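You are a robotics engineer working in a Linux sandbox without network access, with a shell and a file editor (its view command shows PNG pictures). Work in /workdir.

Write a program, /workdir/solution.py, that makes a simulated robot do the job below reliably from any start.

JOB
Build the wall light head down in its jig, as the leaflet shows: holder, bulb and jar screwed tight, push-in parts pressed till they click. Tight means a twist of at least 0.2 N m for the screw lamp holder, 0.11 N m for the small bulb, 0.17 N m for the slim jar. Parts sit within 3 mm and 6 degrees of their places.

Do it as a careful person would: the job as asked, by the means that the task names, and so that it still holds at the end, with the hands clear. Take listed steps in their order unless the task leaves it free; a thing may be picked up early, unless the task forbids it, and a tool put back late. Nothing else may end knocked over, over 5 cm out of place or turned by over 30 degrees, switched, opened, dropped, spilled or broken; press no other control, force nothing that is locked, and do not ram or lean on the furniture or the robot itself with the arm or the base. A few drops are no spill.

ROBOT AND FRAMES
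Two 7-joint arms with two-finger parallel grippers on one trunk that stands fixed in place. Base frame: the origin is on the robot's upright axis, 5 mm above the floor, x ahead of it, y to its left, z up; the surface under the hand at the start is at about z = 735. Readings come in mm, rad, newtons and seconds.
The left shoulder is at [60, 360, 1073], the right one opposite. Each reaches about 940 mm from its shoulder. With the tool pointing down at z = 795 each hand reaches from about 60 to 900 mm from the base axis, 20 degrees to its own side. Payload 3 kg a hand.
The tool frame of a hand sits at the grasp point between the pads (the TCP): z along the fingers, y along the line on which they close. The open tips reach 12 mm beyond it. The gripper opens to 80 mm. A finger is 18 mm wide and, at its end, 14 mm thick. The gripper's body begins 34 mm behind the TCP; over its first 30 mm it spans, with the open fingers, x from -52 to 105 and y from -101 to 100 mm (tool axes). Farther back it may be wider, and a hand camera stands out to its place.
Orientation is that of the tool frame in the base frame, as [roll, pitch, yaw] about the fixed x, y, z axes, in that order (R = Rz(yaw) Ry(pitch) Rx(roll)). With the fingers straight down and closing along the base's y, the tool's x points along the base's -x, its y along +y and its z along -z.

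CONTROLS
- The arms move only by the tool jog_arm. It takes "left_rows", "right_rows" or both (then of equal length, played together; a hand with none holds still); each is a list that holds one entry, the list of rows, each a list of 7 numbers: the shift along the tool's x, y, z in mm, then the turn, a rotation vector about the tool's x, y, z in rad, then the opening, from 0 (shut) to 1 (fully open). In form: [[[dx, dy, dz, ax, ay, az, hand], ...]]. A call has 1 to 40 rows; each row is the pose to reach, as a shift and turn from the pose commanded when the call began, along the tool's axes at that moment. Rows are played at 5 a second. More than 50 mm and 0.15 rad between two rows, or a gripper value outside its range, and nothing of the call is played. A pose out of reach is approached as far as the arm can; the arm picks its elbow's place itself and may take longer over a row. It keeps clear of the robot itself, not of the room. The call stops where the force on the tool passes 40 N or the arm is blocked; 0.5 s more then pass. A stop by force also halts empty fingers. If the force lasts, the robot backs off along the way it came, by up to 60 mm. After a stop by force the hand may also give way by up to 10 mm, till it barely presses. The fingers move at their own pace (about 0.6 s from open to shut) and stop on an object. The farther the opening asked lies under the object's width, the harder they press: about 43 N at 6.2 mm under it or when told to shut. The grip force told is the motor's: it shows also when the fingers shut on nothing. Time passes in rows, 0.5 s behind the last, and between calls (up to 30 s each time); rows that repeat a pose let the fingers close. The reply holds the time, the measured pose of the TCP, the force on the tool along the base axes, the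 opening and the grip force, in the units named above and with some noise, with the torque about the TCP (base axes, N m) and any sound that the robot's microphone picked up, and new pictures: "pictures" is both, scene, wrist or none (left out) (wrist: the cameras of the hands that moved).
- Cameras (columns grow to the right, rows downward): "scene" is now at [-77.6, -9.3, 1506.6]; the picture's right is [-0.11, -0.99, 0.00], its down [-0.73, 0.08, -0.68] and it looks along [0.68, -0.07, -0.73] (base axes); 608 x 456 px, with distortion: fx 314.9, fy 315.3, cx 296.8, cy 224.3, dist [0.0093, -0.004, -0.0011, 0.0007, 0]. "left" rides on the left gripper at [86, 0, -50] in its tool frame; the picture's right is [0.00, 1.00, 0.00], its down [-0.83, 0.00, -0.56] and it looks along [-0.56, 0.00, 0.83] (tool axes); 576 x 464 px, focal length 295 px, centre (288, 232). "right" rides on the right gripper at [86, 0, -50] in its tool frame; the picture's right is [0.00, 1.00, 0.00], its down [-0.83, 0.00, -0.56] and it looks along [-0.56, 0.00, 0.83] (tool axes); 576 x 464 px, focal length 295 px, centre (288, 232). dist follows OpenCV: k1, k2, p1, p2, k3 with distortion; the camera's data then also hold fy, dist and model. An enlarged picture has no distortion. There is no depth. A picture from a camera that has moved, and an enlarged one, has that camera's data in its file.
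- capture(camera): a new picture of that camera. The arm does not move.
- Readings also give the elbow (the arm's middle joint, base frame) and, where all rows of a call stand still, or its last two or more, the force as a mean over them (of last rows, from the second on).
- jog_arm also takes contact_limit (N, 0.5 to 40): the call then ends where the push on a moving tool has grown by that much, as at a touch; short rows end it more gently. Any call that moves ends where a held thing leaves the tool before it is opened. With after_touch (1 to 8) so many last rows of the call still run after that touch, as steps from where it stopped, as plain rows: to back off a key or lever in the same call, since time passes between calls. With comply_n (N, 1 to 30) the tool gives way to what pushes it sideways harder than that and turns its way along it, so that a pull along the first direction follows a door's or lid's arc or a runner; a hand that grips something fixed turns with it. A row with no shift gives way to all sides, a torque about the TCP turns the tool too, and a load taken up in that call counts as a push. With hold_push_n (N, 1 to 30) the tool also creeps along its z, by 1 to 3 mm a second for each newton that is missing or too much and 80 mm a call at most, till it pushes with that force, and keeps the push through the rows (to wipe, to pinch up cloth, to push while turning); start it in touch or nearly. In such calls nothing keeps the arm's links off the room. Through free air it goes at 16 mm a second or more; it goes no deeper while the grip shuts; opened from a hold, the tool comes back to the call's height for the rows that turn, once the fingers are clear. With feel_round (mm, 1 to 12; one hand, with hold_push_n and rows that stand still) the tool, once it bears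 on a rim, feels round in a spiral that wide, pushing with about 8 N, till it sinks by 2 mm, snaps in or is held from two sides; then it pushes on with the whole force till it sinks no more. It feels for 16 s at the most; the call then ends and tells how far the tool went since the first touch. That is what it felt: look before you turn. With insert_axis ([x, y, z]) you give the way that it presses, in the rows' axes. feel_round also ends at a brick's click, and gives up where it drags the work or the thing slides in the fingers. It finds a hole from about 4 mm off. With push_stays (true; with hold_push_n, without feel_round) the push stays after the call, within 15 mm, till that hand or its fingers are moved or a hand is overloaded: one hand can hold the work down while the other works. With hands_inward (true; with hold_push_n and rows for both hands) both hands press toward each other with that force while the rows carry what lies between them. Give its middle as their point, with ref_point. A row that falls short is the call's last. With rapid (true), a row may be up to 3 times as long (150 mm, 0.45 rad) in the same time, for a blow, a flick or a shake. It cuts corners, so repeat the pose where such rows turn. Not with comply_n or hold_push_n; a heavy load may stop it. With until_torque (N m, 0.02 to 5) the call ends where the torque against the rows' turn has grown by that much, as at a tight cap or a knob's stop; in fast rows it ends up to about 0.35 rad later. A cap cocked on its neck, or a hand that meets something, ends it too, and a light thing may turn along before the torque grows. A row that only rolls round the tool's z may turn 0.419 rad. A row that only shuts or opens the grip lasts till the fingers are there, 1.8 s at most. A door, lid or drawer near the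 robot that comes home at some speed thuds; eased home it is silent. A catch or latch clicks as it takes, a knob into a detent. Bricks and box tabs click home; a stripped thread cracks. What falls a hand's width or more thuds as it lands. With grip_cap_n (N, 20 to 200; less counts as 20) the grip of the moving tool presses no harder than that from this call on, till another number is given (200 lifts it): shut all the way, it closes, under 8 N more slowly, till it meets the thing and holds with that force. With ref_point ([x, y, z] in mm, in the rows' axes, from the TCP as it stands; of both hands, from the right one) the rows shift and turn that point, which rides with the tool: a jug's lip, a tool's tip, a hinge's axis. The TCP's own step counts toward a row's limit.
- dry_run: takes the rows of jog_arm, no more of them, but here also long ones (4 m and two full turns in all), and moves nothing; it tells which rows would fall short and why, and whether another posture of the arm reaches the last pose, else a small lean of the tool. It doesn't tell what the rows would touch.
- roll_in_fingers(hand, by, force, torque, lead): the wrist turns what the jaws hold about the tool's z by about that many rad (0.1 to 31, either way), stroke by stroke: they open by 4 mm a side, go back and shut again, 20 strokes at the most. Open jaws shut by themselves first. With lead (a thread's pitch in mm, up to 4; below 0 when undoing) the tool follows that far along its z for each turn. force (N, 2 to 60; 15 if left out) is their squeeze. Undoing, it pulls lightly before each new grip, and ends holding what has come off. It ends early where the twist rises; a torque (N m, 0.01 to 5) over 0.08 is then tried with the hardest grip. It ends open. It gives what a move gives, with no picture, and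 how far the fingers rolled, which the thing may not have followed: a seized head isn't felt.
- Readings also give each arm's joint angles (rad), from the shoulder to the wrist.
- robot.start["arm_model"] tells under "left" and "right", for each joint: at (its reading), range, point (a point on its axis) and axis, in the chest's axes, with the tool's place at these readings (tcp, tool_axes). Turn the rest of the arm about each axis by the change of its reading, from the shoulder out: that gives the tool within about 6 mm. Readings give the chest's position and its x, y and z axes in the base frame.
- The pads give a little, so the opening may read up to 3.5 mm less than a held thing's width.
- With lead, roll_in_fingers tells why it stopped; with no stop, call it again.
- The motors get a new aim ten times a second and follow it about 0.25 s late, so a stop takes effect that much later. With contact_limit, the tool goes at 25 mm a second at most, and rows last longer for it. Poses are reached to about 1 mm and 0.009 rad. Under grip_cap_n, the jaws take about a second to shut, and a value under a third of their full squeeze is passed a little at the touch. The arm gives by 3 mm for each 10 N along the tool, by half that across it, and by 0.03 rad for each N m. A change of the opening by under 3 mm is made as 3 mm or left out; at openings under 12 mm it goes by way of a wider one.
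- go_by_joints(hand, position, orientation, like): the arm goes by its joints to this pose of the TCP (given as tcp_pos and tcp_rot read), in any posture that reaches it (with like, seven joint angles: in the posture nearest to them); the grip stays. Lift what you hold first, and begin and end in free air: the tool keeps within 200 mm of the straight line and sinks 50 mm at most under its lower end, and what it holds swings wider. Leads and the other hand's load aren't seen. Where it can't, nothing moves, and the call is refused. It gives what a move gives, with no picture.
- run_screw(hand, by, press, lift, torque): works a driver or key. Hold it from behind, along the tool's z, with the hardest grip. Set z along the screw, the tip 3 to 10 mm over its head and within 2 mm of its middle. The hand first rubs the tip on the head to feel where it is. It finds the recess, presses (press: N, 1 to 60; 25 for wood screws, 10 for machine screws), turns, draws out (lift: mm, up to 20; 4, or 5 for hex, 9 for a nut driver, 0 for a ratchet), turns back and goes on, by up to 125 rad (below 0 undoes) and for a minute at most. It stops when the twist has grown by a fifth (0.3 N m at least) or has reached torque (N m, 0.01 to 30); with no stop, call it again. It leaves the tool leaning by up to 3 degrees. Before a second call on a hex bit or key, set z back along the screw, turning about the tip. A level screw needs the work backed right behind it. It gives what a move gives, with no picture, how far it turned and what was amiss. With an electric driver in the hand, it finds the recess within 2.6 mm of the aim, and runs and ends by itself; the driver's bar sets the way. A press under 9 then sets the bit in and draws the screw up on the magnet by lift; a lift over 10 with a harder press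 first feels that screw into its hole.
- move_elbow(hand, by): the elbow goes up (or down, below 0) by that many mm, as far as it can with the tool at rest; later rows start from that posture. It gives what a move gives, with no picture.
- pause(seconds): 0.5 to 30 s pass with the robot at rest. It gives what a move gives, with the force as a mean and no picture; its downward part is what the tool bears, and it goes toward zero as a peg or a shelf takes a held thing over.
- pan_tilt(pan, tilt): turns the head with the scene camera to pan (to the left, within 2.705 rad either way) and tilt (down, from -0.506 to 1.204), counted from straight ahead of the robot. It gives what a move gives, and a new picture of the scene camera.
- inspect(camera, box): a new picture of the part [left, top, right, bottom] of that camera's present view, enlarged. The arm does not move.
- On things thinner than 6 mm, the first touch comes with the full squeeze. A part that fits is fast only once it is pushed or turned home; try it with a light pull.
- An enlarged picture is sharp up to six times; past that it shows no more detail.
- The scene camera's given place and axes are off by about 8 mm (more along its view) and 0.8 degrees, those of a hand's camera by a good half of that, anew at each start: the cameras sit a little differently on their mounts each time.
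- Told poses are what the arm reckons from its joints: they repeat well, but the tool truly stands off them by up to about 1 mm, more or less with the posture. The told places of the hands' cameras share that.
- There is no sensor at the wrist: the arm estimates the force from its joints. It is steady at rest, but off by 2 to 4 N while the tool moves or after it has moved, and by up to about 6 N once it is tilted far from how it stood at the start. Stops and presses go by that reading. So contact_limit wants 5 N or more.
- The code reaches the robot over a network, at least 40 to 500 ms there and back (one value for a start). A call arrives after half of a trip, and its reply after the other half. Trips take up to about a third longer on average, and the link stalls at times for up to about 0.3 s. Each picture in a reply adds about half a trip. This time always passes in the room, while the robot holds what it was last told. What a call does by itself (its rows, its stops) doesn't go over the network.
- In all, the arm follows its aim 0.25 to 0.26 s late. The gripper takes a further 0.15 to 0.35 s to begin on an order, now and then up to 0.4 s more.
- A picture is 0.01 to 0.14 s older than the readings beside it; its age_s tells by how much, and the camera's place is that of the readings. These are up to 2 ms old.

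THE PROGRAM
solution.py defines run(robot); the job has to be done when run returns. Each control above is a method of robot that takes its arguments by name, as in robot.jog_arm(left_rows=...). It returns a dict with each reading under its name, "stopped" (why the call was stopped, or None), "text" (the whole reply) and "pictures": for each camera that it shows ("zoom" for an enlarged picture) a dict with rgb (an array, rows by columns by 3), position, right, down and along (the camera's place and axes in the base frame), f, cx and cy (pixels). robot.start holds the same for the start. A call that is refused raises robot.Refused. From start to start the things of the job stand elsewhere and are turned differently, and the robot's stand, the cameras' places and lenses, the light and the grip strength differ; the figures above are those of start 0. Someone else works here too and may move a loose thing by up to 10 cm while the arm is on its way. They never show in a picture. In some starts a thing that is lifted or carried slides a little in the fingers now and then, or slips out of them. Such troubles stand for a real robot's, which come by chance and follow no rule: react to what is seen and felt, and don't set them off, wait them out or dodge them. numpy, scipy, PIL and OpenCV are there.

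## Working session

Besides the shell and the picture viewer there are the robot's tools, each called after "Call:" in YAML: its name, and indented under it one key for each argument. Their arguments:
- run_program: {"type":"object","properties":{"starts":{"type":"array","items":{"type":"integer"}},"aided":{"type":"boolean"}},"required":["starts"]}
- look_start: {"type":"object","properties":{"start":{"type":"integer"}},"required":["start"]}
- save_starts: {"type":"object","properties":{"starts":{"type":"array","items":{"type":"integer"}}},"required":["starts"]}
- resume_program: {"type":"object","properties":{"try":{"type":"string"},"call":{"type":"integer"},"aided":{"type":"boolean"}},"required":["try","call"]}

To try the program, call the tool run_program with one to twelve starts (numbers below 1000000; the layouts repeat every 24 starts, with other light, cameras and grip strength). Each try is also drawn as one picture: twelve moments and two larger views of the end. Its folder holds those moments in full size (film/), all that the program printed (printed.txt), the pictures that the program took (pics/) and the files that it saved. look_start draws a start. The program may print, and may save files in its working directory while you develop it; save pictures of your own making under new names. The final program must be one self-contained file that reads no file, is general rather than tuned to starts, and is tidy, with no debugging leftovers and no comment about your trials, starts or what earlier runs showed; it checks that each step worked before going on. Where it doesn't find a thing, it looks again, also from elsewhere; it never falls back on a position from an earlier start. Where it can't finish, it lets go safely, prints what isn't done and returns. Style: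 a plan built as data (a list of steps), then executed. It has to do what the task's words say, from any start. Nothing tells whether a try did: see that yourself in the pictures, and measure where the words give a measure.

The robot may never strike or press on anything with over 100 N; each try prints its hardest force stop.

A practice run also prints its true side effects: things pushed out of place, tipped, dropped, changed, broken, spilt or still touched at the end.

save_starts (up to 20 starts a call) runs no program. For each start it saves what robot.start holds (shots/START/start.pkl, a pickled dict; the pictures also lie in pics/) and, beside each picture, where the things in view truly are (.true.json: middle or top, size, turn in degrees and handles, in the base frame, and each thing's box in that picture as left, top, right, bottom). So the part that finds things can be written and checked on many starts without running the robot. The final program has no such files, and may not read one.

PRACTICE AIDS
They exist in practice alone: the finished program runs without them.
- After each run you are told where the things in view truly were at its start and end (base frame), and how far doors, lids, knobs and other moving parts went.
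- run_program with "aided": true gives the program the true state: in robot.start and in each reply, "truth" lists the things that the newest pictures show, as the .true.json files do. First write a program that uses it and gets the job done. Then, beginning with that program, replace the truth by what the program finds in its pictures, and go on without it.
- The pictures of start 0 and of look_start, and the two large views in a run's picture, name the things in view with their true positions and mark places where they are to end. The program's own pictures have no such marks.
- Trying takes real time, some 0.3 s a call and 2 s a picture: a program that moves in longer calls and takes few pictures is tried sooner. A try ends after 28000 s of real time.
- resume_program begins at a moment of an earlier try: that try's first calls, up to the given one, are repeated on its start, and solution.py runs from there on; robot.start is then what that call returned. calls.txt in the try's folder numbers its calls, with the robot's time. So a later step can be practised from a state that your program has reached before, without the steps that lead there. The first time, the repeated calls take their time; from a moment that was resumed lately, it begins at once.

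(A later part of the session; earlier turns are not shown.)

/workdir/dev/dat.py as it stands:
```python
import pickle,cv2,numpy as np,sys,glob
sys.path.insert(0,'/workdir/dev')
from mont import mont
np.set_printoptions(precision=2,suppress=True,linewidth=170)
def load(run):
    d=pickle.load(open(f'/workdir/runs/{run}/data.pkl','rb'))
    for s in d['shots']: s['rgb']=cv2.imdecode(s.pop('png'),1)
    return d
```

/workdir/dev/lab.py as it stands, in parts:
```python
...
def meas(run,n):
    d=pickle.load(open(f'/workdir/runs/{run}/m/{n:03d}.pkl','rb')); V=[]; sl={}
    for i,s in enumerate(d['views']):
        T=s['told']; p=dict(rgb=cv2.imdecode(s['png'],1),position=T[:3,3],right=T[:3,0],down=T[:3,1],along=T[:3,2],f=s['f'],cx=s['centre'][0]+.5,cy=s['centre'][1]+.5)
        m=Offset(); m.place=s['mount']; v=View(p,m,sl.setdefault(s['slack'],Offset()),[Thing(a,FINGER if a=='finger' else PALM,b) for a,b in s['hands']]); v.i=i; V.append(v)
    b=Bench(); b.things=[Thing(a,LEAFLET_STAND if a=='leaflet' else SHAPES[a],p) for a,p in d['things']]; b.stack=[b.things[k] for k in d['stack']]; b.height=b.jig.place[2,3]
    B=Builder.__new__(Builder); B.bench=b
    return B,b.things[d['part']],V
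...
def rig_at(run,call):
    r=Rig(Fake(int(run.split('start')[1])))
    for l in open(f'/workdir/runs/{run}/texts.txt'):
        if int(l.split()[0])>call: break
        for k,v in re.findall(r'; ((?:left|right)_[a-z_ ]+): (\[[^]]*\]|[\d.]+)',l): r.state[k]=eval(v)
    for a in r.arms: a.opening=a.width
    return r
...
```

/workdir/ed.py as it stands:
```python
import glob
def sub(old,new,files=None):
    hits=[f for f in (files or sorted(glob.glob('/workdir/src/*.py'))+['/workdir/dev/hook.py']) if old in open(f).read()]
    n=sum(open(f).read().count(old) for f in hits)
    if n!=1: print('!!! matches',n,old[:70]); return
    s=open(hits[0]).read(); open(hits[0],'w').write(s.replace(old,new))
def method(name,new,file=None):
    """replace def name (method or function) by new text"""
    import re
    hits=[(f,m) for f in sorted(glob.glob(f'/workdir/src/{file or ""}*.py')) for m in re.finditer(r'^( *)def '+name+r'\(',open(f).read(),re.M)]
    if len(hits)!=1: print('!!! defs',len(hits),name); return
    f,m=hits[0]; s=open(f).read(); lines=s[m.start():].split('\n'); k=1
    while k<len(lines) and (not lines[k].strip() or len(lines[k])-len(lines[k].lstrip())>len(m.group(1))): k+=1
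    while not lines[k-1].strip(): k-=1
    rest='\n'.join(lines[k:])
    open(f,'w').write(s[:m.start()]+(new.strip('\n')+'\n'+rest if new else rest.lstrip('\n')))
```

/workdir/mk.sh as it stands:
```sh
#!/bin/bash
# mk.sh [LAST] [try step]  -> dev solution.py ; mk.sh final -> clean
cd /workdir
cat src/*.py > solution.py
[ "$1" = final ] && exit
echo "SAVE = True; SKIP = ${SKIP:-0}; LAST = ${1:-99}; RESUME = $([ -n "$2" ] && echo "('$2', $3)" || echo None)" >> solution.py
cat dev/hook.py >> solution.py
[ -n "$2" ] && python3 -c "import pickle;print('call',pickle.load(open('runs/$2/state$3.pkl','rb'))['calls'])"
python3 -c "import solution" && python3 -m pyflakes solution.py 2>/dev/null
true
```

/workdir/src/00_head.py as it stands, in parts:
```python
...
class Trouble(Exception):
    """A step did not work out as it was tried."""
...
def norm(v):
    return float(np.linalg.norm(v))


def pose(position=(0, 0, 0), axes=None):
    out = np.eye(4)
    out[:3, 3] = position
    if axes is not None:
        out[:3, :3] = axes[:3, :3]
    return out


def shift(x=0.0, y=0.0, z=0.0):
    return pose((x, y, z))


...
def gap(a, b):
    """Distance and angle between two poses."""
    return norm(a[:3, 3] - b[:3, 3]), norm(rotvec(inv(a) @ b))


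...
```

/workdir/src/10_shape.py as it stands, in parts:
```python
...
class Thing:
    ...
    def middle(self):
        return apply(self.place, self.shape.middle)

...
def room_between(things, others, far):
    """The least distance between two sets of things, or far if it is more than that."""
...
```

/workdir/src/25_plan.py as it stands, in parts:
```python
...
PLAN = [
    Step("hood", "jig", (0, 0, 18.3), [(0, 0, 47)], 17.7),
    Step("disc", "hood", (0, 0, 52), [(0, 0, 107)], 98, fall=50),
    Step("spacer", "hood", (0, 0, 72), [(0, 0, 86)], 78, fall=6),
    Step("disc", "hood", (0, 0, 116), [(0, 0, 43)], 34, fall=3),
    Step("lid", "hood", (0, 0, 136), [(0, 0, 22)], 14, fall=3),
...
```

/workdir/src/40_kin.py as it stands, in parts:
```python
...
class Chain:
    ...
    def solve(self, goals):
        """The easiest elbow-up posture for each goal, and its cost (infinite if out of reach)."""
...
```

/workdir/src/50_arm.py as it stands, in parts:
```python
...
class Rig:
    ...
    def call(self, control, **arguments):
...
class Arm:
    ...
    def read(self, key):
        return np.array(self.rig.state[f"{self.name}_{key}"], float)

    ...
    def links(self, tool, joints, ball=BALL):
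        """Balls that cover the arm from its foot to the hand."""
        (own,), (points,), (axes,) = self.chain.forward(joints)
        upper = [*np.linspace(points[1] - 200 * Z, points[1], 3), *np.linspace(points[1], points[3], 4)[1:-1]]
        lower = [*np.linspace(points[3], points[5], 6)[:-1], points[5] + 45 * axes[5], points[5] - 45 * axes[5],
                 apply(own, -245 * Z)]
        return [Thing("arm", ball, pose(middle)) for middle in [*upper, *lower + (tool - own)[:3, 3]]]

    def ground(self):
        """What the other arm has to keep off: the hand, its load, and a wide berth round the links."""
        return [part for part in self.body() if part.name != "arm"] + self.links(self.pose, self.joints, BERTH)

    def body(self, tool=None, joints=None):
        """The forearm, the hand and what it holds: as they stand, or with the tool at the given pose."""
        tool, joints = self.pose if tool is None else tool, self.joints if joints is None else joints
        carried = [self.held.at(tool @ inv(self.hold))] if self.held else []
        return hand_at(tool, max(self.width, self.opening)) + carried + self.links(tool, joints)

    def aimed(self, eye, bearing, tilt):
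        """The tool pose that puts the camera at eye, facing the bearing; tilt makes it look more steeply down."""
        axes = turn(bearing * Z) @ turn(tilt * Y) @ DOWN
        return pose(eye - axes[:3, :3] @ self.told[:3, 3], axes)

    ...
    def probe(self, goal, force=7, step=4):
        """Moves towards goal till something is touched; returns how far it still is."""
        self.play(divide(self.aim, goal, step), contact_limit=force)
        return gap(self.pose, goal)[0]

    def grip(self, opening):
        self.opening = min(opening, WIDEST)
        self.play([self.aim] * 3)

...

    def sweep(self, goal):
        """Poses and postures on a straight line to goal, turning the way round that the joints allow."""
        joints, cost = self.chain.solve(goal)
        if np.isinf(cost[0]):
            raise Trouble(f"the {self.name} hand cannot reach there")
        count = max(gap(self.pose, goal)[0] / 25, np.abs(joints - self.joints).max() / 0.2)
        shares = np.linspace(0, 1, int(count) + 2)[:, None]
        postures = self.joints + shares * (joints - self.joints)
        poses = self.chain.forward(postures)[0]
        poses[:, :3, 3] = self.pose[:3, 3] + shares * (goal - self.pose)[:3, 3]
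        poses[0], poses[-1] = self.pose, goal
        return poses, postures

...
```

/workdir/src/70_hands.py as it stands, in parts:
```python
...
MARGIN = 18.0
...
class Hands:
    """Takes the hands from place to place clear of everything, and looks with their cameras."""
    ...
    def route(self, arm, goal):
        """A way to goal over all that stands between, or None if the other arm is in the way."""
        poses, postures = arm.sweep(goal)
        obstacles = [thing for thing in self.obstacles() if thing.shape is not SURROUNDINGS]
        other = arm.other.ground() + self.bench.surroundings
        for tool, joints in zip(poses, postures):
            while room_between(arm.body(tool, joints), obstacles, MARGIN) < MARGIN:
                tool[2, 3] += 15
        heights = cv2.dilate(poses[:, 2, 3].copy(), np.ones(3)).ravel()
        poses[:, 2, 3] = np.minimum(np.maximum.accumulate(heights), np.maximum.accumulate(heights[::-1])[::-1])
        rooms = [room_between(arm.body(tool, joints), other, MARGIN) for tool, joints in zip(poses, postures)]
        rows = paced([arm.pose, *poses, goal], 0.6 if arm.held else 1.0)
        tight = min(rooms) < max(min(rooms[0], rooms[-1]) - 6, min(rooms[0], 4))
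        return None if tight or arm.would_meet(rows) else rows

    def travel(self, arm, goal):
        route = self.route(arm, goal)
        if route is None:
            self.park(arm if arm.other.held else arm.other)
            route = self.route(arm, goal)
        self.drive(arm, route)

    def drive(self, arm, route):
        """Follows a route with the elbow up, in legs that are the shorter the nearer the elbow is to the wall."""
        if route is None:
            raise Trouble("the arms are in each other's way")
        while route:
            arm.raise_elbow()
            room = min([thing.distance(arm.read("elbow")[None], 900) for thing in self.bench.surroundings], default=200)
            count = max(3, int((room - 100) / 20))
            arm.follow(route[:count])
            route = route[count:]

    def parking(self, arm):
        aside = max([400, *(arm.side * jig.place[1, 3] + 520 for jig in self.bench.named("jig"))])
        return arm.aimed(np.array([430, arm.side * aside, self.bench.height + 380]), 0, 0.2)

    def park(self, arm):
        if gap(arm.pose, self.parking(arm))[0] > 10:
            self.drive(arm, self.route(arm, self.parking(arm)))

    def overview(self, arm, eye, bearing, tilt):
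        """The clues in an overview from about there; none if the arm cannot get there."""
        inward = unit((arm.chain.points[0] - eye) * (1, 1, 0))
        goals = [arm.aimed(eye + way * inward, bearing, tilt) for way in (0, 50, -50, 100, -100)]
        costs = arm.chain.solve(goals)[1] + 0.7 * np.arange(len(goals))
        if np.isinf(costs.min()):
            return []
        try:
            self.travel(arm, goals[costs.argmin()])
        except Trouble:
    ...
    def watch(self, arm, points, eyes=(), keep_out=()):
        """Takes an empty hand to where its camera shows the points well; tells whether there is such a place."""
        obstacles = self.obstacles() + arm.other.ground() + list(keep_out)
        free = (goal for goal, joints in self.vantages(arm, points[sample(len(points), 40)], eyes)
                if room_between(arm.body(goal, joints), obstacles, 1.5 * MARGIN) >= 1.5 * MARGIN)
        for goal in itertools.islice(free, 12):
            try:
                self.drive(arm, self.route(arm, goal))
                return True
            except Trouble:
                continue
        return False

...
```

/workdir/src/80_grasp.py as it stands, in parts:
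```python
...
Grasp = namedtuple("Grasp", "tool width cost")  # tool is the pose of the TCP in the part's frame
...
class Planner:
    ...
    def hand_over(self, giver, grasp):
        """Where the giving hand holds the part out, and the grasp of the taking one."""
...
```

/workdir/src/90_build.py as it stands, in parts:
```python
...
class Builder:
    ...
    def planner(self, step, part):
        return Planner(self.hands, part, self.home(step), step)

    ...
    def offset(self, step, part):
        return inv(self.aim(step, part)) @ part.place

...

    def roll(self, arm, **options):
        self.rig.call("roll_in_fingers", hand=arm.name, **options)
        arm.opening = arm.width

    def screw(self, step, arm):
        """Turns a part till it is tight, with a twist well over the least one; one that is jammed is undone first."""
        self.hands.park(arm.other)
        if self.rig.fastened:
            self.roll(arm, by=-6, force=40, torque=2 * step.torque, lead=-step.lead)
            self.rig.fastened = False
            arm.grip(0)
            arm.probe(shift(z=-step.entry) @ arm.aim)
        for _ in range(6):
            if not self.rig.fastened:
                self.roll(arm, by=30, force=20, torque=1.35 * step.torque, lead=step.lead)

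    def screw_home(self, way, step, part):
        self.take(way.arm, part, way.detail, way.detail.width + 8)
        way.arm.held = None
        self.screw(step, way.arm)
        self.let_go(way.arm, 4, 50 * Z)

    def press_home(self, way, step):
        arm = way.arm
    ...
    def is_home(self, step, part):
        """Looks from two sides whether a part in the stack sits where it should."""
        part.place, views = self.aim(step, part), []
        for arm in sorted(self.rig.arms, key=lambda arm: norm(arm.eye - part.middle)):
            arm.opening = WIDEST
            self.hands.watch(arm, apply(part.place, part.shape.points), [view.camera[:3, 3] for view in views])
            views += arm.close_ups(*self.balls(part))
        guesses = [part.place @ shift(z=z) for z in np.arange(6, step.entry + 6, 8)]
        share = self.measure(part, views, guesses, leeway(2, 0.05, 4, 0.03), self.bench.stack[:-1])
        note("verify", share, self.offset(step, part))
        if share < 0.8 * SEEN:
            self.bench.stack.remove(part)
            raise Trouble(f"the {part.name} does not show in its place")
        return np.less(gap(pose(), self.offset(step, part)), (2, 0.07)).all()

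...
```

Call:
resume_program:
  try: "015_start18"
  call: 1283
  aided: true

```text
start 18: the program ran to its end; ended at 1961 s after 75 calls; force stops 1, the hardest at 50 N; side effects: none; picture: runs/016_start18/film.png
truly, at the start (base frame, mm): lamp jig middle [671.0, -67.0, 790.0], turned -116.0 degrees; cone hood middle [761.0, 313.0, 825.0], turned -98.0 degrees; centring disc middle [790.0, 133.0, 760.0], turned -100.0 degrees; centring disc middle [648.0, 182.0, 760.0], turned -98.0 degrees; spacer tube middle [668.0, 297.0, 772.0], turned -61.0 degrees; drilled lid middle [640.0, 358.0, 757.0], turned -98.0 degrees; sealing sleeve middle [542.0, 285.0, 761.0], turned 16.0 degrees; bracket pipe middle [779.0, -312.0, 805.0], turned -55.0 degrees; wall plate middle [611.0, -430.0, 800.0], turned -95.0 degrees; screw lamp holder middle [544.0, 374.0, 763.0], turned -92.0 degrees; small bulb middle [520.0, 172.0, 765.0], turned 123.0 degrees; slim jar middle [751.0, -466.0, 776.0], turned -156.0 degrees; trim collar middle [621.0, -254.0, 762.0], turned -95.0 degrees; lever connector middle [463.0, -348.0, 751.0], turned 168.0 degrees; lever connector middle [509.0, -191.0, 757.0], turned 81.0 degrees; bracket cover middle [622.0, -360.0, 770.0], turned -95.0 degrees
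truly, at the end (base frame, mm): lamp jig middle [671.0, -67.0, 790.0], turned -116.0 degrees; cone hood middle [675.0, -58.0, 834.0], turned -117.0 degrees; centring disc middle [676.0, -58.0, 885.0], turned -116.0 degrees; centring disc middle [676.0, -58.0, 821.0], turned -120.0 degrees; spacer tube middle [676.0, -58.0, 853.0], turned -94.0 degrees; drilled lid middle [676.0, -58.0, 902.0], turned -90.0 degrees; bracket pipe middle [665.0, -80.0, 866.0], turned -115.0 degrees; wall plate middle [639.0, -133.0, 860.0], turned -115.0 degrees; slim jar middle [675.0, -58.0, 946.0], turned 43.0 degrees; trim collar middle [675.0, -58.0, 927.0], turned -64.0 degrees; lever connector middle [463.0, -348.0, 751.0], turned 168.0 degrees; bracket cover middle [646.0, -121.0, 865.0], turned -115.0 degrees; cable bush middle [633.0, -115.0, 888.0], turned -117.0 degrees; locking peg middle [564.0, -465.0, 752.0], turned -83.0 degrees; lamp stack board middle [672.0, 263.0, 765.0], turned -98.0 degrees; lamp body board middle [639.0, -334.0, 755.0], turned -95.0 degrees
The wall light is built.
step 16 t 1961 cpu 13
```

Call:
resume_program:
  try: "015_start16"
  call: 1053
  aided: true

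```text
start 16: the program ran to its end; ended at 1753 s after 53 calls; force stops 1, the hardest at 41 N; side effects: none; picture: runs/017_start16/film.png
truly, at the start (base frame, mm): lamp jig middle [486.0, -99.0, 784.0], turned -126.0 degrees; cone hood middle [608.0, 213.0, 819.0], turned -97.0 degrees; centring disc middle [643.0, 74.0, 754.0], turned -15.0 degrees; centring disc middle [497.0, 81.0, 754.0], turned -97.0 degrees; spacer tube middle [515.0, 193.0, 766.0], turned 31.0 degrees; drilled lid middle [487.0, 289.0, 751.0], turned -65.0 degrees; sealing sleeve middle [437.0, 218.0, 755.0], turned -62.0 degrees; bracket pipe middle [592.0, -332.0, 799.0], turned 173.0 degrees; wall plate middle [415.0, -519.0, 794.0], turned -97.0 degrees; screw lamp holder middle [415.0, 294.0, 757.0], turned -38.0 degrees; small bulb middle [401.0, 136.0, 759.0], turned 75.0 degrees; slim jar middle [597.0, -530.0, 769.0], turned 74.0 degrees; trim collar middle [413.0, -304.0, 756.0], turned -136.0 degrees; lever connector middle [311.0, -260.0, 747.0], turned 89.0 degrees; lever connector middle [358.0, -447.0, 751.0], turned 2.0 degrees; bracket cover middle [429.0, -450.0, 764.0], turned -97.0 degrees
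truly, at the end (base frame, mm): lamp jig middle [486.0, -99.0, 784.0], turned -126.0 degrees; cone hood middle [492.0, -91.0, 828.0], turned -126.0 degrees; centring disc middle [492.0, -91.0, 815.0], turned -43.0 degrees; centring disc middle [491.0, -91.0, 879.0], turned -116.0 degrees; spacer tube middle [491.0, -91.0, 847.0], turned 10.0 degrees; drilled lid middle [491.0, -91.0, 896.0], turned -37.0 degrees; sealing sleeve middle [492.0, -91.0, 903.0], turned -45.0 degrees; bracket pipe middle [478.0, -110.0, 860.0], turned -126.0 degrees; wall plate middle [442.0, -158.0, 854.0], turned -126.0 degrees; screw lamp holder middle [492.0, -91.0, 910.0], turned 57.0 degrees; small bulb middle [538.0, 78.0, 757.0], turned 17.0 degrees; slim jar middle [597.0, -530.0, 769.0], turned 74.0 degrees; trim collar middle [413.0, -304.0, 756.0], turned -136.0 degrees; lever connector middle [358.0, -447.0, 751.0], turned -56.0 degrees; bracket cover middle [451.0, -147.0, 859.0], turned -126.0 degrees; cable bush middle [440.0, -139.0, 882.0], turned 77.0 degrees
Stopped, as the arms are in each other's way. Not done: bulb, jar, collar.
The left hand is not clear, as the arms are in each other's way.
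step 14 t 1753 cpu 28
```

```bash
cd /workdir; ./lg 016_start18 16 | cut -c1-170; ./lg 017_start16 14 | cut -c1-190 | head -50
```

```text
1283 ===== step 16 collar t=0 cpu=2
1296 m001 collar 3 share 0.85 moved [-0.4 0.8 0.1] 0.1deg truth err [-0.2 0. 0.7] tilt 0.1/0
1296 pick -> (5.13 right <620.8 -253.9 774.9|-0.1 0.0 -131.5> (G(w60 t-0 z24) 74.00 <0.0 0.0 0.0|0.0 0.0 0.0>))
1299 m002 collar 1 share 0.71 moved [ 0.6 -0.8 0.3] 0.3deg truth err [ 0.4 -0.8 1. ] tilt 0.2/0
1305 grip right 0 -> 58.80 28.70
1306 insert (5.13 right <675.9 -59.2 937.7|-0.4 0.3 -99.9> 22.49) collar
1315 m003 collar 4 share 0.79 moved [ 1. -0.8 0. ] 0.1deg truth err [ 0.9 -0.5 0.1] tilt 0.3/0
1320 m004 collar 4 share 0.64 moved [ 0.4 -0. 0.1] 0.2deg truth err [-0.1 -0.4 0.1] tilt 0.3/0
1320 lower collar right 22.49
1325 probed <0.2 -0.7 22.2|-0.3 0.1 -0.0>
1326 grip right 64 -> 63.90 0.10
1335 m005 collar 4 share 0.59 moved [-0.1 0.3 2.3] 0.3deg truth err [-0.2 -1. 0.1] tilt 0.3/0
1335 verify 0.59 <-0.3 0.3 2.4|0.3 -0.2 -0.0>
1335 finishing -> (1.03 right <667.5 -50.8 937.5|-52.7 -54.3 -43.0> G(w65 t76 z22))
1335 press_home (1.03 right <667.5 -50.8 937.5|-52.7 -54.3 -43.0> G(w65 t76 z22)) collar
1336 grip right 65 -> 64.90 0.00
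1342 # jog_arm right {'contact_limit': 7} touch F [-1.9 1.3 1.3] w 64.90
1342 press collar right
1343 # jog_arm right {'contact_limit': 15} touch {'heard': 'snap'} F [-2.4 2.2 1.4] w 64.90
1353 m006 collar 4 share 0.52 moved [-0.1 0.5 1.4] 0.4deg truth err [ 0.5 -0.8 0.1] tilt 0.3/0
1353 verify 0.52 <-0.2 -0.1 0.9|0.2 -0.3 -0.0>
1053 ===== step 14 bulb t=0 cpu=2
1069 m001 bulb 3 share 0.82 moved [-6.6 1.4 -0.1] 0.3deg truth err [0.2 0.3 0.2] tilt 89.9/90
1069 pick -> (4.84 right <416.5 134.4 766.9|-14.5 3.8 -14.4> (G(w13.4 t-90 z7) 27.40 <0.0 0.0 0.0|0.0 0.0 0.0>))
1072 ELBOW right [ 234. -182. 1285.1] [ 0.7 0.6 0.2 1.8 -0.3 1. -1.6] None
1072 # move_elbow right {'hand': 'right', 'by': 100} {'right hand out of reach, approached as far as the arm can': 'row 1'} F [-2.9 -0.9 0.6] w 44.90
1074 m002 bulb 1 share 0.76 moved [-0.5 1. 0.8] 0.4deg truth err [-0.2 1.2 1. ] tilt 89.5/90
1077 grip right 0.00 -> 12.20 33.00
1078 hand_over -> (1.20 right <511.4 240.0 844.6|46.7 22.3 -115.5> G(w31.2 t-0 z46))
1078 pass_on (1.20 right <511.4 240.0 844.6|46.7 22.3 -115.5> G(w31.2 t-0 z46))
1082 WOULD MEET left <317.6 221.1 904.3|-10.5 46.1 -167.2>
1084 ELBOW left [ 58.9 118.8 1293. ] [ 1.5 0.6 0.3 2.6 -1.2 1.8 0. ] None
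1084 # move_elbow left {'hand': 'left', 'by': 100} {'left hand out of reach, approached as far as the arm can': 'row 1'} F [1.1 1.4 3.1] w 79.80
1086 m003 bulb 2 share 0.78 moved [ 0.1 -0.1 -0.3] 0.3deg truth err [-1. 0.1 0.2] tilt 51.8/52
1086 TROUBLE take the arms are in each other's way
1086 hand_over -> (1.24 right <511.4 120.0 844.6|30.4 42.0 -87.1> G(w31.2 t-0 z46))
1086 pass_on (1.24 right <511.4 120.0 844.6|30.4 42.0 -87.1> G(w31.2 t-0 z46))
1088 ELBOW right [ 272.1 -157. 1217.1] [ 0.7 0.9 0.1 1.5 1.2 0.9 -1.4] None
1088 # move_elbow right {'hand': 'right', 'by': 100} {'right hand out of reach, approached as far as the arm can': 'row 1'} F [-0.1 -1.1 -0.7] w 12.20
1093 m004 bulb 2 share 0.78 moved [-0.8 0.2 0.4] 0.0deg truth err [-0.9 0. -0.4] tilt 51.7/52
1093 TROUBLE take the arms are in each other's way
1093 hand_over -> (1.29 right <441.4 240.0 844.6|51.7 -2.9 -144.4> G(w31.2 t-0 z46))
1093 pass_on (1.29 right <441.4 240.0 844.6|51.7 -2.9 -144.4> G(w31.2 t-0 z46))
1093 TROUBLE pass_on the arms are in each other's way
1093 hand_over -> (1.33 right <371.4 240.0 844.6|46.7 22.3 -115.8> G(w31.2 t-0 z46))
1093 pass_on (1.33 right <371.4 240.0 844.6|46.7 22.3 -115.8> G(w31.2 t-0 z46))
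1093 TROUBLE pass_on the arms are in each other's way
1093 hand_over -> (1.35 right <511.4 240.0 844.6|45.2 0.0 -90.0> G(w31.2 t-0 z46))
1093 pass_on (1.35 right <511.4 240.0 844.6|45.2 0.0 -90.0> G(w31.2 t-0 z46))
1093 TROUBLE pass_on the arms are in each other's way
1093 hand_over -> (1.35 right <441.4 240.0 844.6|30.3 42.0 -87.1> G(w31.2 t-0 z46))
1093 pass_on (1.35 right <441.4 240.0 844.6|30.3 42.0 -87.1> G(w31.2 t-0 z46))
1099 m005 bulb 2 share 0.82 moved [ 0.6 0.1 -0. ] 0.3deg truth err [ 0.1 -0.2 -0.2] tilt 51.9/52
1099 TROUBLE take the arms are in each other's way
1099 hand_over -> (1.42 right <371.4 120.0 844.6|51.7 -2.8 -144.2> G(w31.2 t-0 z46))
1099 pass_on (1.42 right <371.4 120.0 844.6|51.7 -2.8 -144.2> G(w31.2 t-0 z46))
1099 TROUBLE pass_on the arms are in each other's way
1099 put_away bulb right
1099 pick -> (4.25 left <477.6 111.8 757.9|2.3 -0.0 90.0> (G(w13.4 t-76 z11) 27.40 <0.0 0.0 0.0|0.0 0.0 0.0>))
1099 pick -> (4.26 left <460.4 101.9 757.9|1.2 2.0 150.0> (G(w13.4 t-76 z11) 27.40 <0.0 0.0 0.0|0.0 0.0 0.0>))
1099 pick -> (4.30 right <460.4 82.0 757.9|-1.2 2.0 -150.0> (G(w13.4 t-76 z11) 27.40 <0.0 0.0 0.0|0.0 0.0 0.0>))
1099 pick -> (4.24 right <498.9 79.6 761.1|6.0 10.4 -30.0> (G(w13.4 t-90 z7) 27.40 <0.0 0.0 0.0|0.0 0.0 0.0>))
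1099 pick -> (4.23 left <508.8 108.0 757.9|2.3 -0.0 90.0> (G(w13.4 t-76 z11) 27.40 <0.0 0.0 0.0|0.0 0.0 0.0>))
1099 pick -> (4.24 left <491.6 98.0 757.9|1.2 2.0 150.0> (G(w13.4 t-76 z11) 27.40 <0.0 0.0 0.0|0.0 0.0 0.0>))
1099 pick -> (4.28 right <491.6 78.2 757.9|-1.2 2.0 -150.0> (G(w13.4 t-76 z11) 27.40 <0.0 0.0 0.0|0.0 0.0 0.0>))
1099 pick -> (4.28 right <526.0 78.1 757.9|-1.2 -2.0 -30.0> (G(w13.4 t-76 z11) 27.40 <0.0 0.0 0.0|0.0 0.0 0.0>))
1099 pick -> (4.23 left <522.8 94.2 757.9|1.2 2.0 150.0> (G(w13.4 t-76 z11) 27.40 <0.0 0.0 0.0|0.0 0.0 0.0>))
1099 pick -> (4.27 right <522.8 74.3 757.9|-1.2 2.0 -150.0> (G(w13.4 t-76 z11) 27.40 <0.0 0.0 0.0|0.0 0.0 0.0>))
1099 pick -> (4.22 right <561.3 72.0 761.1|6.0 10.4 -30.0> (G(w13.4 t-90 z7) 27.40 <0.0 0.0 0.0|0.0 0.0 0.0>))
1099 pick -> (4.20 left <561.3 96.6 761.1|-6.0 10.4 30.0> (G(w13.4 t-90 z7) 27.40 <0.0 0.0 0.0|0.0 0.0 0.0>))
1099 pick -> (4.31 left <484.9 171.4 757.9|2.3 -0.0 90.0> (G(w13.4 t-76 z11) 27.40 <0.0 0.0 0.0|0.0 0.0 0.0>))
```

```bash
cd /workdir && cat > dev/t2.py <<'E'
exec(open('dev/lab.py').read())
np.set_printoptions(precision=2,suppress=True,linewidth=200)
def setup(run,n,call):
    B,p,V=meas(run,n); B.rig=rig_at(run,call); B.hands=Hands(B.rig,B.bench); return B,p,V
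if __name__=='__main__':
  for n,call in((3,1086),(4,1093),(5,1099)):
    B,p,V=setup('017_start16',n,call); R=B.rig; R.right.held=p; R.right.held_width=13.4
    P=B.planner(PLAN[14],p); w=P.hand_over(R.right,Grasp(R.right.hold,13.4,0))
    arm=R.left; arm.opening=53; goal=p.place@w.detail.tool@shift(z=-40)
    poses,post=arm.sweep(goal); other=R.right.ground()
    print('L',arm.pose[:3,3],arm.pose[:3,2],arm.joints,'->',goal[:3,3],post[-1],'R',R.right.joints)
    out=[]
    for t,j in zip(poses,post):
        b=arm.body(t,j); r=[(room_between([x],[y],60),i,k) for i,x in enumerate(b) for k,y in enumerate(other)]; m=min(r); out.append(f'{m[0]:.0f}({m[1]},{m[2]}) w{room_between(b,B.bench.surroundings,99):.0f}')
    print(*out)
E
python3 dev/t2.py
```

```text
L [316.8 178.6 900.7] [ 0.69  0.72 -0.08] [ 1.23  0.26  0.02  2.65 -1.09  1.6   1.04] -> [535.82 301.45 888.94] [-0.16  0.38  0.03  2.12  0.73  1.32 -1.95] R [ 0.37  0.95  0.56  1.52  0.74  0.65 -1.27]
59(2,13) w99 18(13,12) w99 -32(13,12) w99 -71(13,12) w99 -93(13,13) w99 -95(2,13) w99 -93(14,13) w99 -98(15,14) w99 -90(15,16) w99 -78(14,14) w99 -38(14,14) w99 -14(0,3) w99 -12(0,3) w99 -4(0,3) w99 12(0,3) w97 33(1,3) w59
L [383.9 118.5 880.2] [0.97 0.22 0.04] [ 1.23  0.38 -0.05  2.68 -1.73  1.58 -0.08] -> [503.36 185.3  887.59] [ 0.14  0.17  0.02  2.48  1.38  0.9  -1.85] R [ 0.61  0.84 -0.01  1.49  0.87  1.34 -1.7 ]
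54(0,2) w99 44(0,2) w99 24(2,2) w99 -0(13,12) w99 -47(13,12) w99 -81(13,13) w99 -89(13,13) w99 -95(2,15) w99 -96(2,15) w99 -89(14,14) w99 -77(14,14) w99 -49(14,14) w99 -15(14,14) w99 -1(0,3) w99 7(0,3) w99 20(0,3) w99 33(1,3) w99
L [268.8 135.7 933.9] [0.78 0.62 0.04] [ 1.34  0.25  0.13  2.62 -1.03  1.78 -0.22] -> [432.13 305.23 888.33] [-0.16  0.01 -0.02  2.68  1.15  1.02 -1.96] R [ 0.77  0.91  0.06  1.38  0.92  1.22 -1.55]
60(0,0) w99 13(13,11) w99 -56(13,11) w99 -83(13,12) w99 -93(14,12) w99 -96(2,13) w99 -90(14,14) w99 -71(14,14) w99 -22(14,14) w99 -14(0,3) w99 3(0,3) w66 33(1,3) w37
```

```bash
cd /workdir && python3 - <<'E'
from ed import *
sub('''    def aimed(self''','''    def crosses(self, tool, joints):
        """Whether the arm would lie over or under the other one."""
        own, other = (np.array([part.middle[:2] for part in parts]) for parts in
                      (self.body(tool, joints), self.other.links(self.other.pose, self.other.joints)))
        return np.linalg.norm(own[:, None] - other, axis=2).min() < 150

    def aimed(self''')
sub('''    def sweep(self, goal):
        """Poses and postures on a straight line to goal, turning the way round that the joints allow."""
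        joints, cost = self.chain.solve(goal)
        if np.isinf(cost[0]):
            raise Trouble(f"the {self.name} hand cannot reach there")
''','''    def sweep(self, goal, joints):
        """Poses and postures on a straight line to a goal and its posture, turning the way round that the joints allow."""
''')
sub('''        """A way to goal over all that stands between, or None if the other arm is in the way."""
        poses, postures = arm.sweep(goal)
''','''        """A way to goal over all that stands between; None if it is out of reach or the other arm is in the way."""
        (posture,), (cost,) = arm.chain.solve(goal)
        if np.isinf(cost):
            return None
        poses, postures = arm.sweep(goal, posture)
''')
method('travel','''
    def travel(self, arm, goal):
        """Takes a hand to goal; the other one makes room if it is empty."""
        route = self.route(arm, goal)
        if not arm.other.held and (route is None or arm.crosses(goal, arm.chain.solve(goal)[0])):
            self.park(arm.other)
            route = self.route(arm, goal)
        if route is None:
            self.park(arm)
            route = self.route(arm, goal)
        self.drive(arm, route)
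''')
sub('''Trouble("the arms are in each other's way")''','''Trouble(f"there is no free way for the {arm.name} hand")''')
method('park','''
    def park(self, arm):
        """Takes a hand to its own side, edging away from the other arm first where that is needed."""
        if gap(arm.pose, self.parking(arm))[0] < 10:
            return
        route = self.route(arm, self.parking(arm))
        for way in (arm.side * Y, -arm.pose[:3, 2], Z, X, arm.side * Y, Z):
            escape = route is None and self.route(arm, pose(90 * way) @ arm.pose)
            if escape:
                self.drive(arm, escape)
                route = self.route(arm, self.parking(arm))
        self.drive(arm, route)
''')
sub('''                if room_between(arm.body(goal, joints), obstacles, 1.5 * MARGIN) >= 1.5 * MARGIN)''','''                if not arm.crosses(goal, joints) and room_between(arm.body(goal, joints), obstacles, 27) >= 27)''')
E
./mk.sh
```

```text
(no output)
```

Call:
resume_program:
  try: "015_start16"
  call: 1053
  aided: true

```text
start 16: the program ran to its end; ended at 2195 s after 280 calls; force stops 0; side effects: none; picture: runs/018_start16/film.png
truly, at the start (base frame, mm): lamp jig middle [486.0, -99.0, 784.0], turned -126.0 degrees; cone hood middle [608.0, 213.0, 819.0], turned -97.0 degrees; centring disc middle [643.0, 74.0, 754.0], turned -15.0 degrees; centring disc middle [497.0, 81.0, 754.0], turned -97.0 degrees; spacer tube middle [515.0, 193.0, 766.0], turned 31.0 degrees; drilled lid middle [487.0, 289.0, 751.0], turned -65.0 degrees; sealing sleeve middle [437.0, 218.0, 755.0], turned -62.0 degrees; bracket pipe middle [592.0, -332.0, 799.0], turned 173.0 degrees; wall plate middle [415.0, -519.0, 794.0], turned -97.0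 degrees; screw lamp holder middle [415.0, 294.0, 757.0], turned -38.0 degrees; small bulb middle [401.0, 136.0, 759.0], turned 75.0 degrees; slim jar middle [597.0, -530.0, 769.0], turned 74.0 degrees; trim collar middle [413.0, -304.0, 756.0], turned -136.0 degrees; lever connector middle [311.0, -260.0, 747.0], turned 89.0 degrees; lever connector middle [358.0, -447.0, 751.0], turned 2.0 degrees; bracket cover middle [429.0, -450.0, 764.0], turned -97.0 degrees
truly, at the end (base frame, mm): lamp jig middle [486.0, -99.0, 784.0], turned -126.0 degrees; cone hood middle [492.0, -91.0, 828.0], turned -127.0 degrees; bracket pipe middle [478.0, -110.0, 860.0], turned -126.0 degrees; wall plate middle [442.0, -158.0, 854.0], turned -126.0 degrees; small bulb middle [492.0, -91.0, 941.0], turned -50.0 degrees; slim jar middle [492.0, -91.0, 940.0], turned 121.0 degrees; trim collar middle [492.0, -91.0, 921.0], turned -118.0 degrees; lever connector middle [358.0, -447.0, 751.0], turned -97.0 degrees; bracket cover middle [451.0, -147.0, 859.0], turned -126.0 degrees; cable bush middle [440.0, -139.0, 882.0], turned 77.0 degrees; locking peg middle [565.0, -603.0, 742.0], turned 153.0 degrees; lamp body board middle [447.0, -424.0, 749.0], turned -97.0 degrees; lamp stack board middle [519.0, 162.0, 759.0], turned -97.0 degrees
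The wall light is built.
step 16 t 2195 cpu 49
```

```bash
cd /workdir && ./lg 018_start16 14 | grep -vE " m[0-9]{3} |move_elbow|grip " | cut -c1-150; for n in $(grep roll_in runs/018_start16/texts.txt | cut -d' ' -f1); do ./tx 018_start16 $n; done
```

```text
1053 ===== step 14 bulb t=0 cpu=1
1069 pick -> (4.80 right <416.4 134.6 767.0|-14.5 3.9 -14.4> (G(w13.4 t-90 z7) 27.40 <0.0 0.0 0.0|0.0 0.0 0.0>))
1072 ELBOW right [ 235.1 -184. 1285. ] [ 0.7 0.6 0.2 1.8 -0.3 1. -1.6] None
1079 hand_over -> (1.20 right <511.4 240.0 844.6|46.5 22.3 -115.2> G(w31.2 t-0 z46))
1079 pass_on (1.20 right <511.4 240.0 844.6|46.5 22.3 -115.2> G(w31.2 t-0 z46))
1083 WOULD MEET left <317.7 220.0 903.2|-10.5 46.1 -167.2>
1085 ELBOW left [ 57.1 120.1 1293.8] [ 1.5 0.6 0.3 2.6 -1.2 1.8 0. ] None
1106 ELBOW left [ 86.9 409.9 1395.3] [ 0.6 -0.2 -0.8 2.3 -0.2 1.2 -0. ] None
1120 insert (0.02 left <492.8 -90.5 956.8|-0.1 0.3 91.5> 0.00) bulb
1122 ELBOW right [ 306.8 -225.2 1237.9] [ 0.4 0.8 0.4 1.6 0.9 0.8 -1.3] None
1137 lower bulb left 0.00
1141 # jog_arm left {'contact_limit': 7} touch F [ 0.1 -0.2 1.8] w 29.90
1141 probed <0.3 -0.0 6.1|-0.1 0.1 0.0>
1141 screw bulb left
1144 # roll_in_fingers left {'hand': 'left', 'by': 30, 'force': 20, 'torque': 0.14850000000000002, 'lead': 2.8} STOP the twist at the wrist rose to th
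1154 verify 0.81 <0.2 -0.2 0.5|-0.4 -0.1 -0.0>
1154 ===== step 15 jar t=1845 cpu=16
1166 pick -> (3.68 right <597.1 -529.0 772.8|0.2 1.1 -10.8> (G(w52 t-90 z48) 66.00 <0.0 0.0 0.0|0.0 0.0 0.0>))
1173 hand_over -> (1.20 right <511.3 240.0 844.0|46.4 22.4 -115.2> G(w52 t-0 z85))
1173 pass_on (1.20 right <511.3 240.0 844.0|46.4 22.4 -115.2> G(w52 t-0 z85))
1193 insert (0.02 left <490.5 -90.6 976.4|-0.3 -0.5 82.4> 0.00) jar
1195 ELBOW right [ 298.9 -215. 1242. ] [ 0.4 0.8 0.4 1.6 0.9 0.8 -1.4] None
1226 lower jar left 0.00
1228 # jog_arm left {'contact_limit': 7} touch F [ 0.2 -2.4 0.6] w 50.40
1228 probed <0.5 0.0 3.8|-0.2 0.2 -0.0>
1228 screw jar left
1231 # roll_in_fingers left {'hand': 'left', 'by': 30, 'force': 20, 'torque': 0.22950000000000004, 'lead': 3} STOP the twist at the wrist rose to the 
1238 watch -> False
1238 verify 0.56 <0.7 1.1 3.8|-0.7 0.3 0.0>
1238 finishing -> (0.02 left <491.9 -92.8 979.6|0.4 0.1 84.3> G(w52 t-0 z85))
1238 screw_home (0.02 left <491.9 -92.8 979.6|0.4 0.1 84.3> G(w52 t-0 z85)) jar jar
1244 screw jar left
1245 # roll_in_fingers left {'hand': 'left', 'by': -6, 'force': 40, 'torque': 0.34, 'lead': -3} {'fingers rolled': -6.004, 'strokes': 4} F [1.8 0.3 2.
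1247 # jog_arm left {'contact_limit': 7} touch F [1.7 0.3 2.3] w 51.50
1248 # roll_in_fingers left {'hand': 'left', 'by': 30, 'force': 20, 'torque': 0.22950000000000004, 'lead': 3} STOP the twist at the wrist rose to the 
1258 verify 0.57 <-0.7 0.6 0.9|-0.5 -0.0 -0.0>
1258 ===== step 16 collar t=2074 cpu=34
1271 pick -> (5.60 left <412.8 -303.8 769.7|-0.1 0.1 67.7> (G(w60 t-0 z24) 74.00 <0.0 0.0 0.0|0.0 0.0 0.0>))
1283 insert (5.03 left <491.1 -91.4 931.9|-0.1 -0.2 85.1> 22.02) collar
1296 lower collar left 22.02
1301 probed <-0.7 -0.3 21.3|-0.3 -0.1 -0.0>
1311 verify 0.59 <-0.5 0.5 2.2|-0.6 -0.2 0.0>
1311 finishing -> (0.94 right <503.0 -91.0 931.2|3.2 75.9 178.6> G(w65 t76 z22))
1311 press_home (0.94 right <503.0 -91.0 931.2|3.2 75.9 178.6> G(w65 t76 z22)) collar
1318 # jog_arm right {'contact_limit': 7} touch {'heard': 'snap'} F [-0.9 -3.6 1.5] w 65.10
1318 press collar right
1328 verify 0.46 <-0.5 0.4 1.8|-0.6 2.0 -0.0>
1144 roll_in_fingers {'hand': 'left', 'by': 30, 'force': 20, 'torque': 0.14850000000000002, 'lead': 2.8} t: 1836.2 ; stops so far: 1, the hardest at 41 N ; fingers rolled: 12.235 ; strokes: 7 ; stopped: the twist at the wrist rose to the torque asked for
1231 roll_in_fingers {'hand': 'left', 'by': 30, 'force': 20, 'torque': 0.22950000000000004, 'lead': 3} t: 1965.6 ; stops so far: 1, the hardest at 41 N ; fingers rolled: 0.576 ; strokes: 2 ; stopped: the twist at the wrist rose to the torque asked for
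1245 roll_in_fingers {'hand': 'left', 'by': -6, 'force': 40, 'torque': 0.34, 'lead': -3} t: 2023.7 ; stops so far: 1, the hardest at 41 N ; fingers rolled: -6.004 ; strokes: 4
1248 roll_in_fingers {'hand': 'left', 'by': 30, 'force': 20, 'torque': 0.22950000000000004, 'lead': 3} t: 2064.9 ; stops so far: 1, the hardest at 41 N ; fingers rolled: 7.278 ; strokes: 5 ; stopped: the twist at the wrist rose to the torque asked for
```

```bash
cd /workdir && python3 - <<'E'
from ed import *
method('roll','''
    def roll(self, arm, **options):
        reply = self.rig.call("roll_in_fingers", hand=arm.name, **options)
        arm.opening = arm.width
        return reply.get("fingers rolled", 0)
''')
method('screw','''
    def screw(self, step, arm):
        """Turns a part till it is tight, with a twist well over the least one.

        A part that is tight too soon has jammed on its thread, and is undone and started afresh.
        """
        self.hands.park(arm.other)
        rolled = 0
        for _ in range(8):
            if self.rig.fastened:
                self.roll(arm, by=-6, force=40, torque=2 * step.torque, lead=-step.lead)
                arm.grip(0)
                arm.probe(shift(z=-step.entry) @ arm.aim)
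                self.rig.fastened, rolled = False, 0
            rolled += self.roll(arm, by=30, force=20, torque=1.35 * step.torque, lead=step.lead)
            if self.rig.fastened and rolled > 2.5:
                return
        self.rig.fastened = False
''')
sub('''        return np.less(gap(pose(), self.offset(step, part)), (2, 0.07)).all()''','''        clicked = self.rig.fastened and not step.torque
        return np.less(gap(pose(), self.offset(step, part)), (3, 0.1) if clicked else (2.2, 0.07)).all()''')
E
SKIP=1 ./mk.sh
```

```text
(no output)
```

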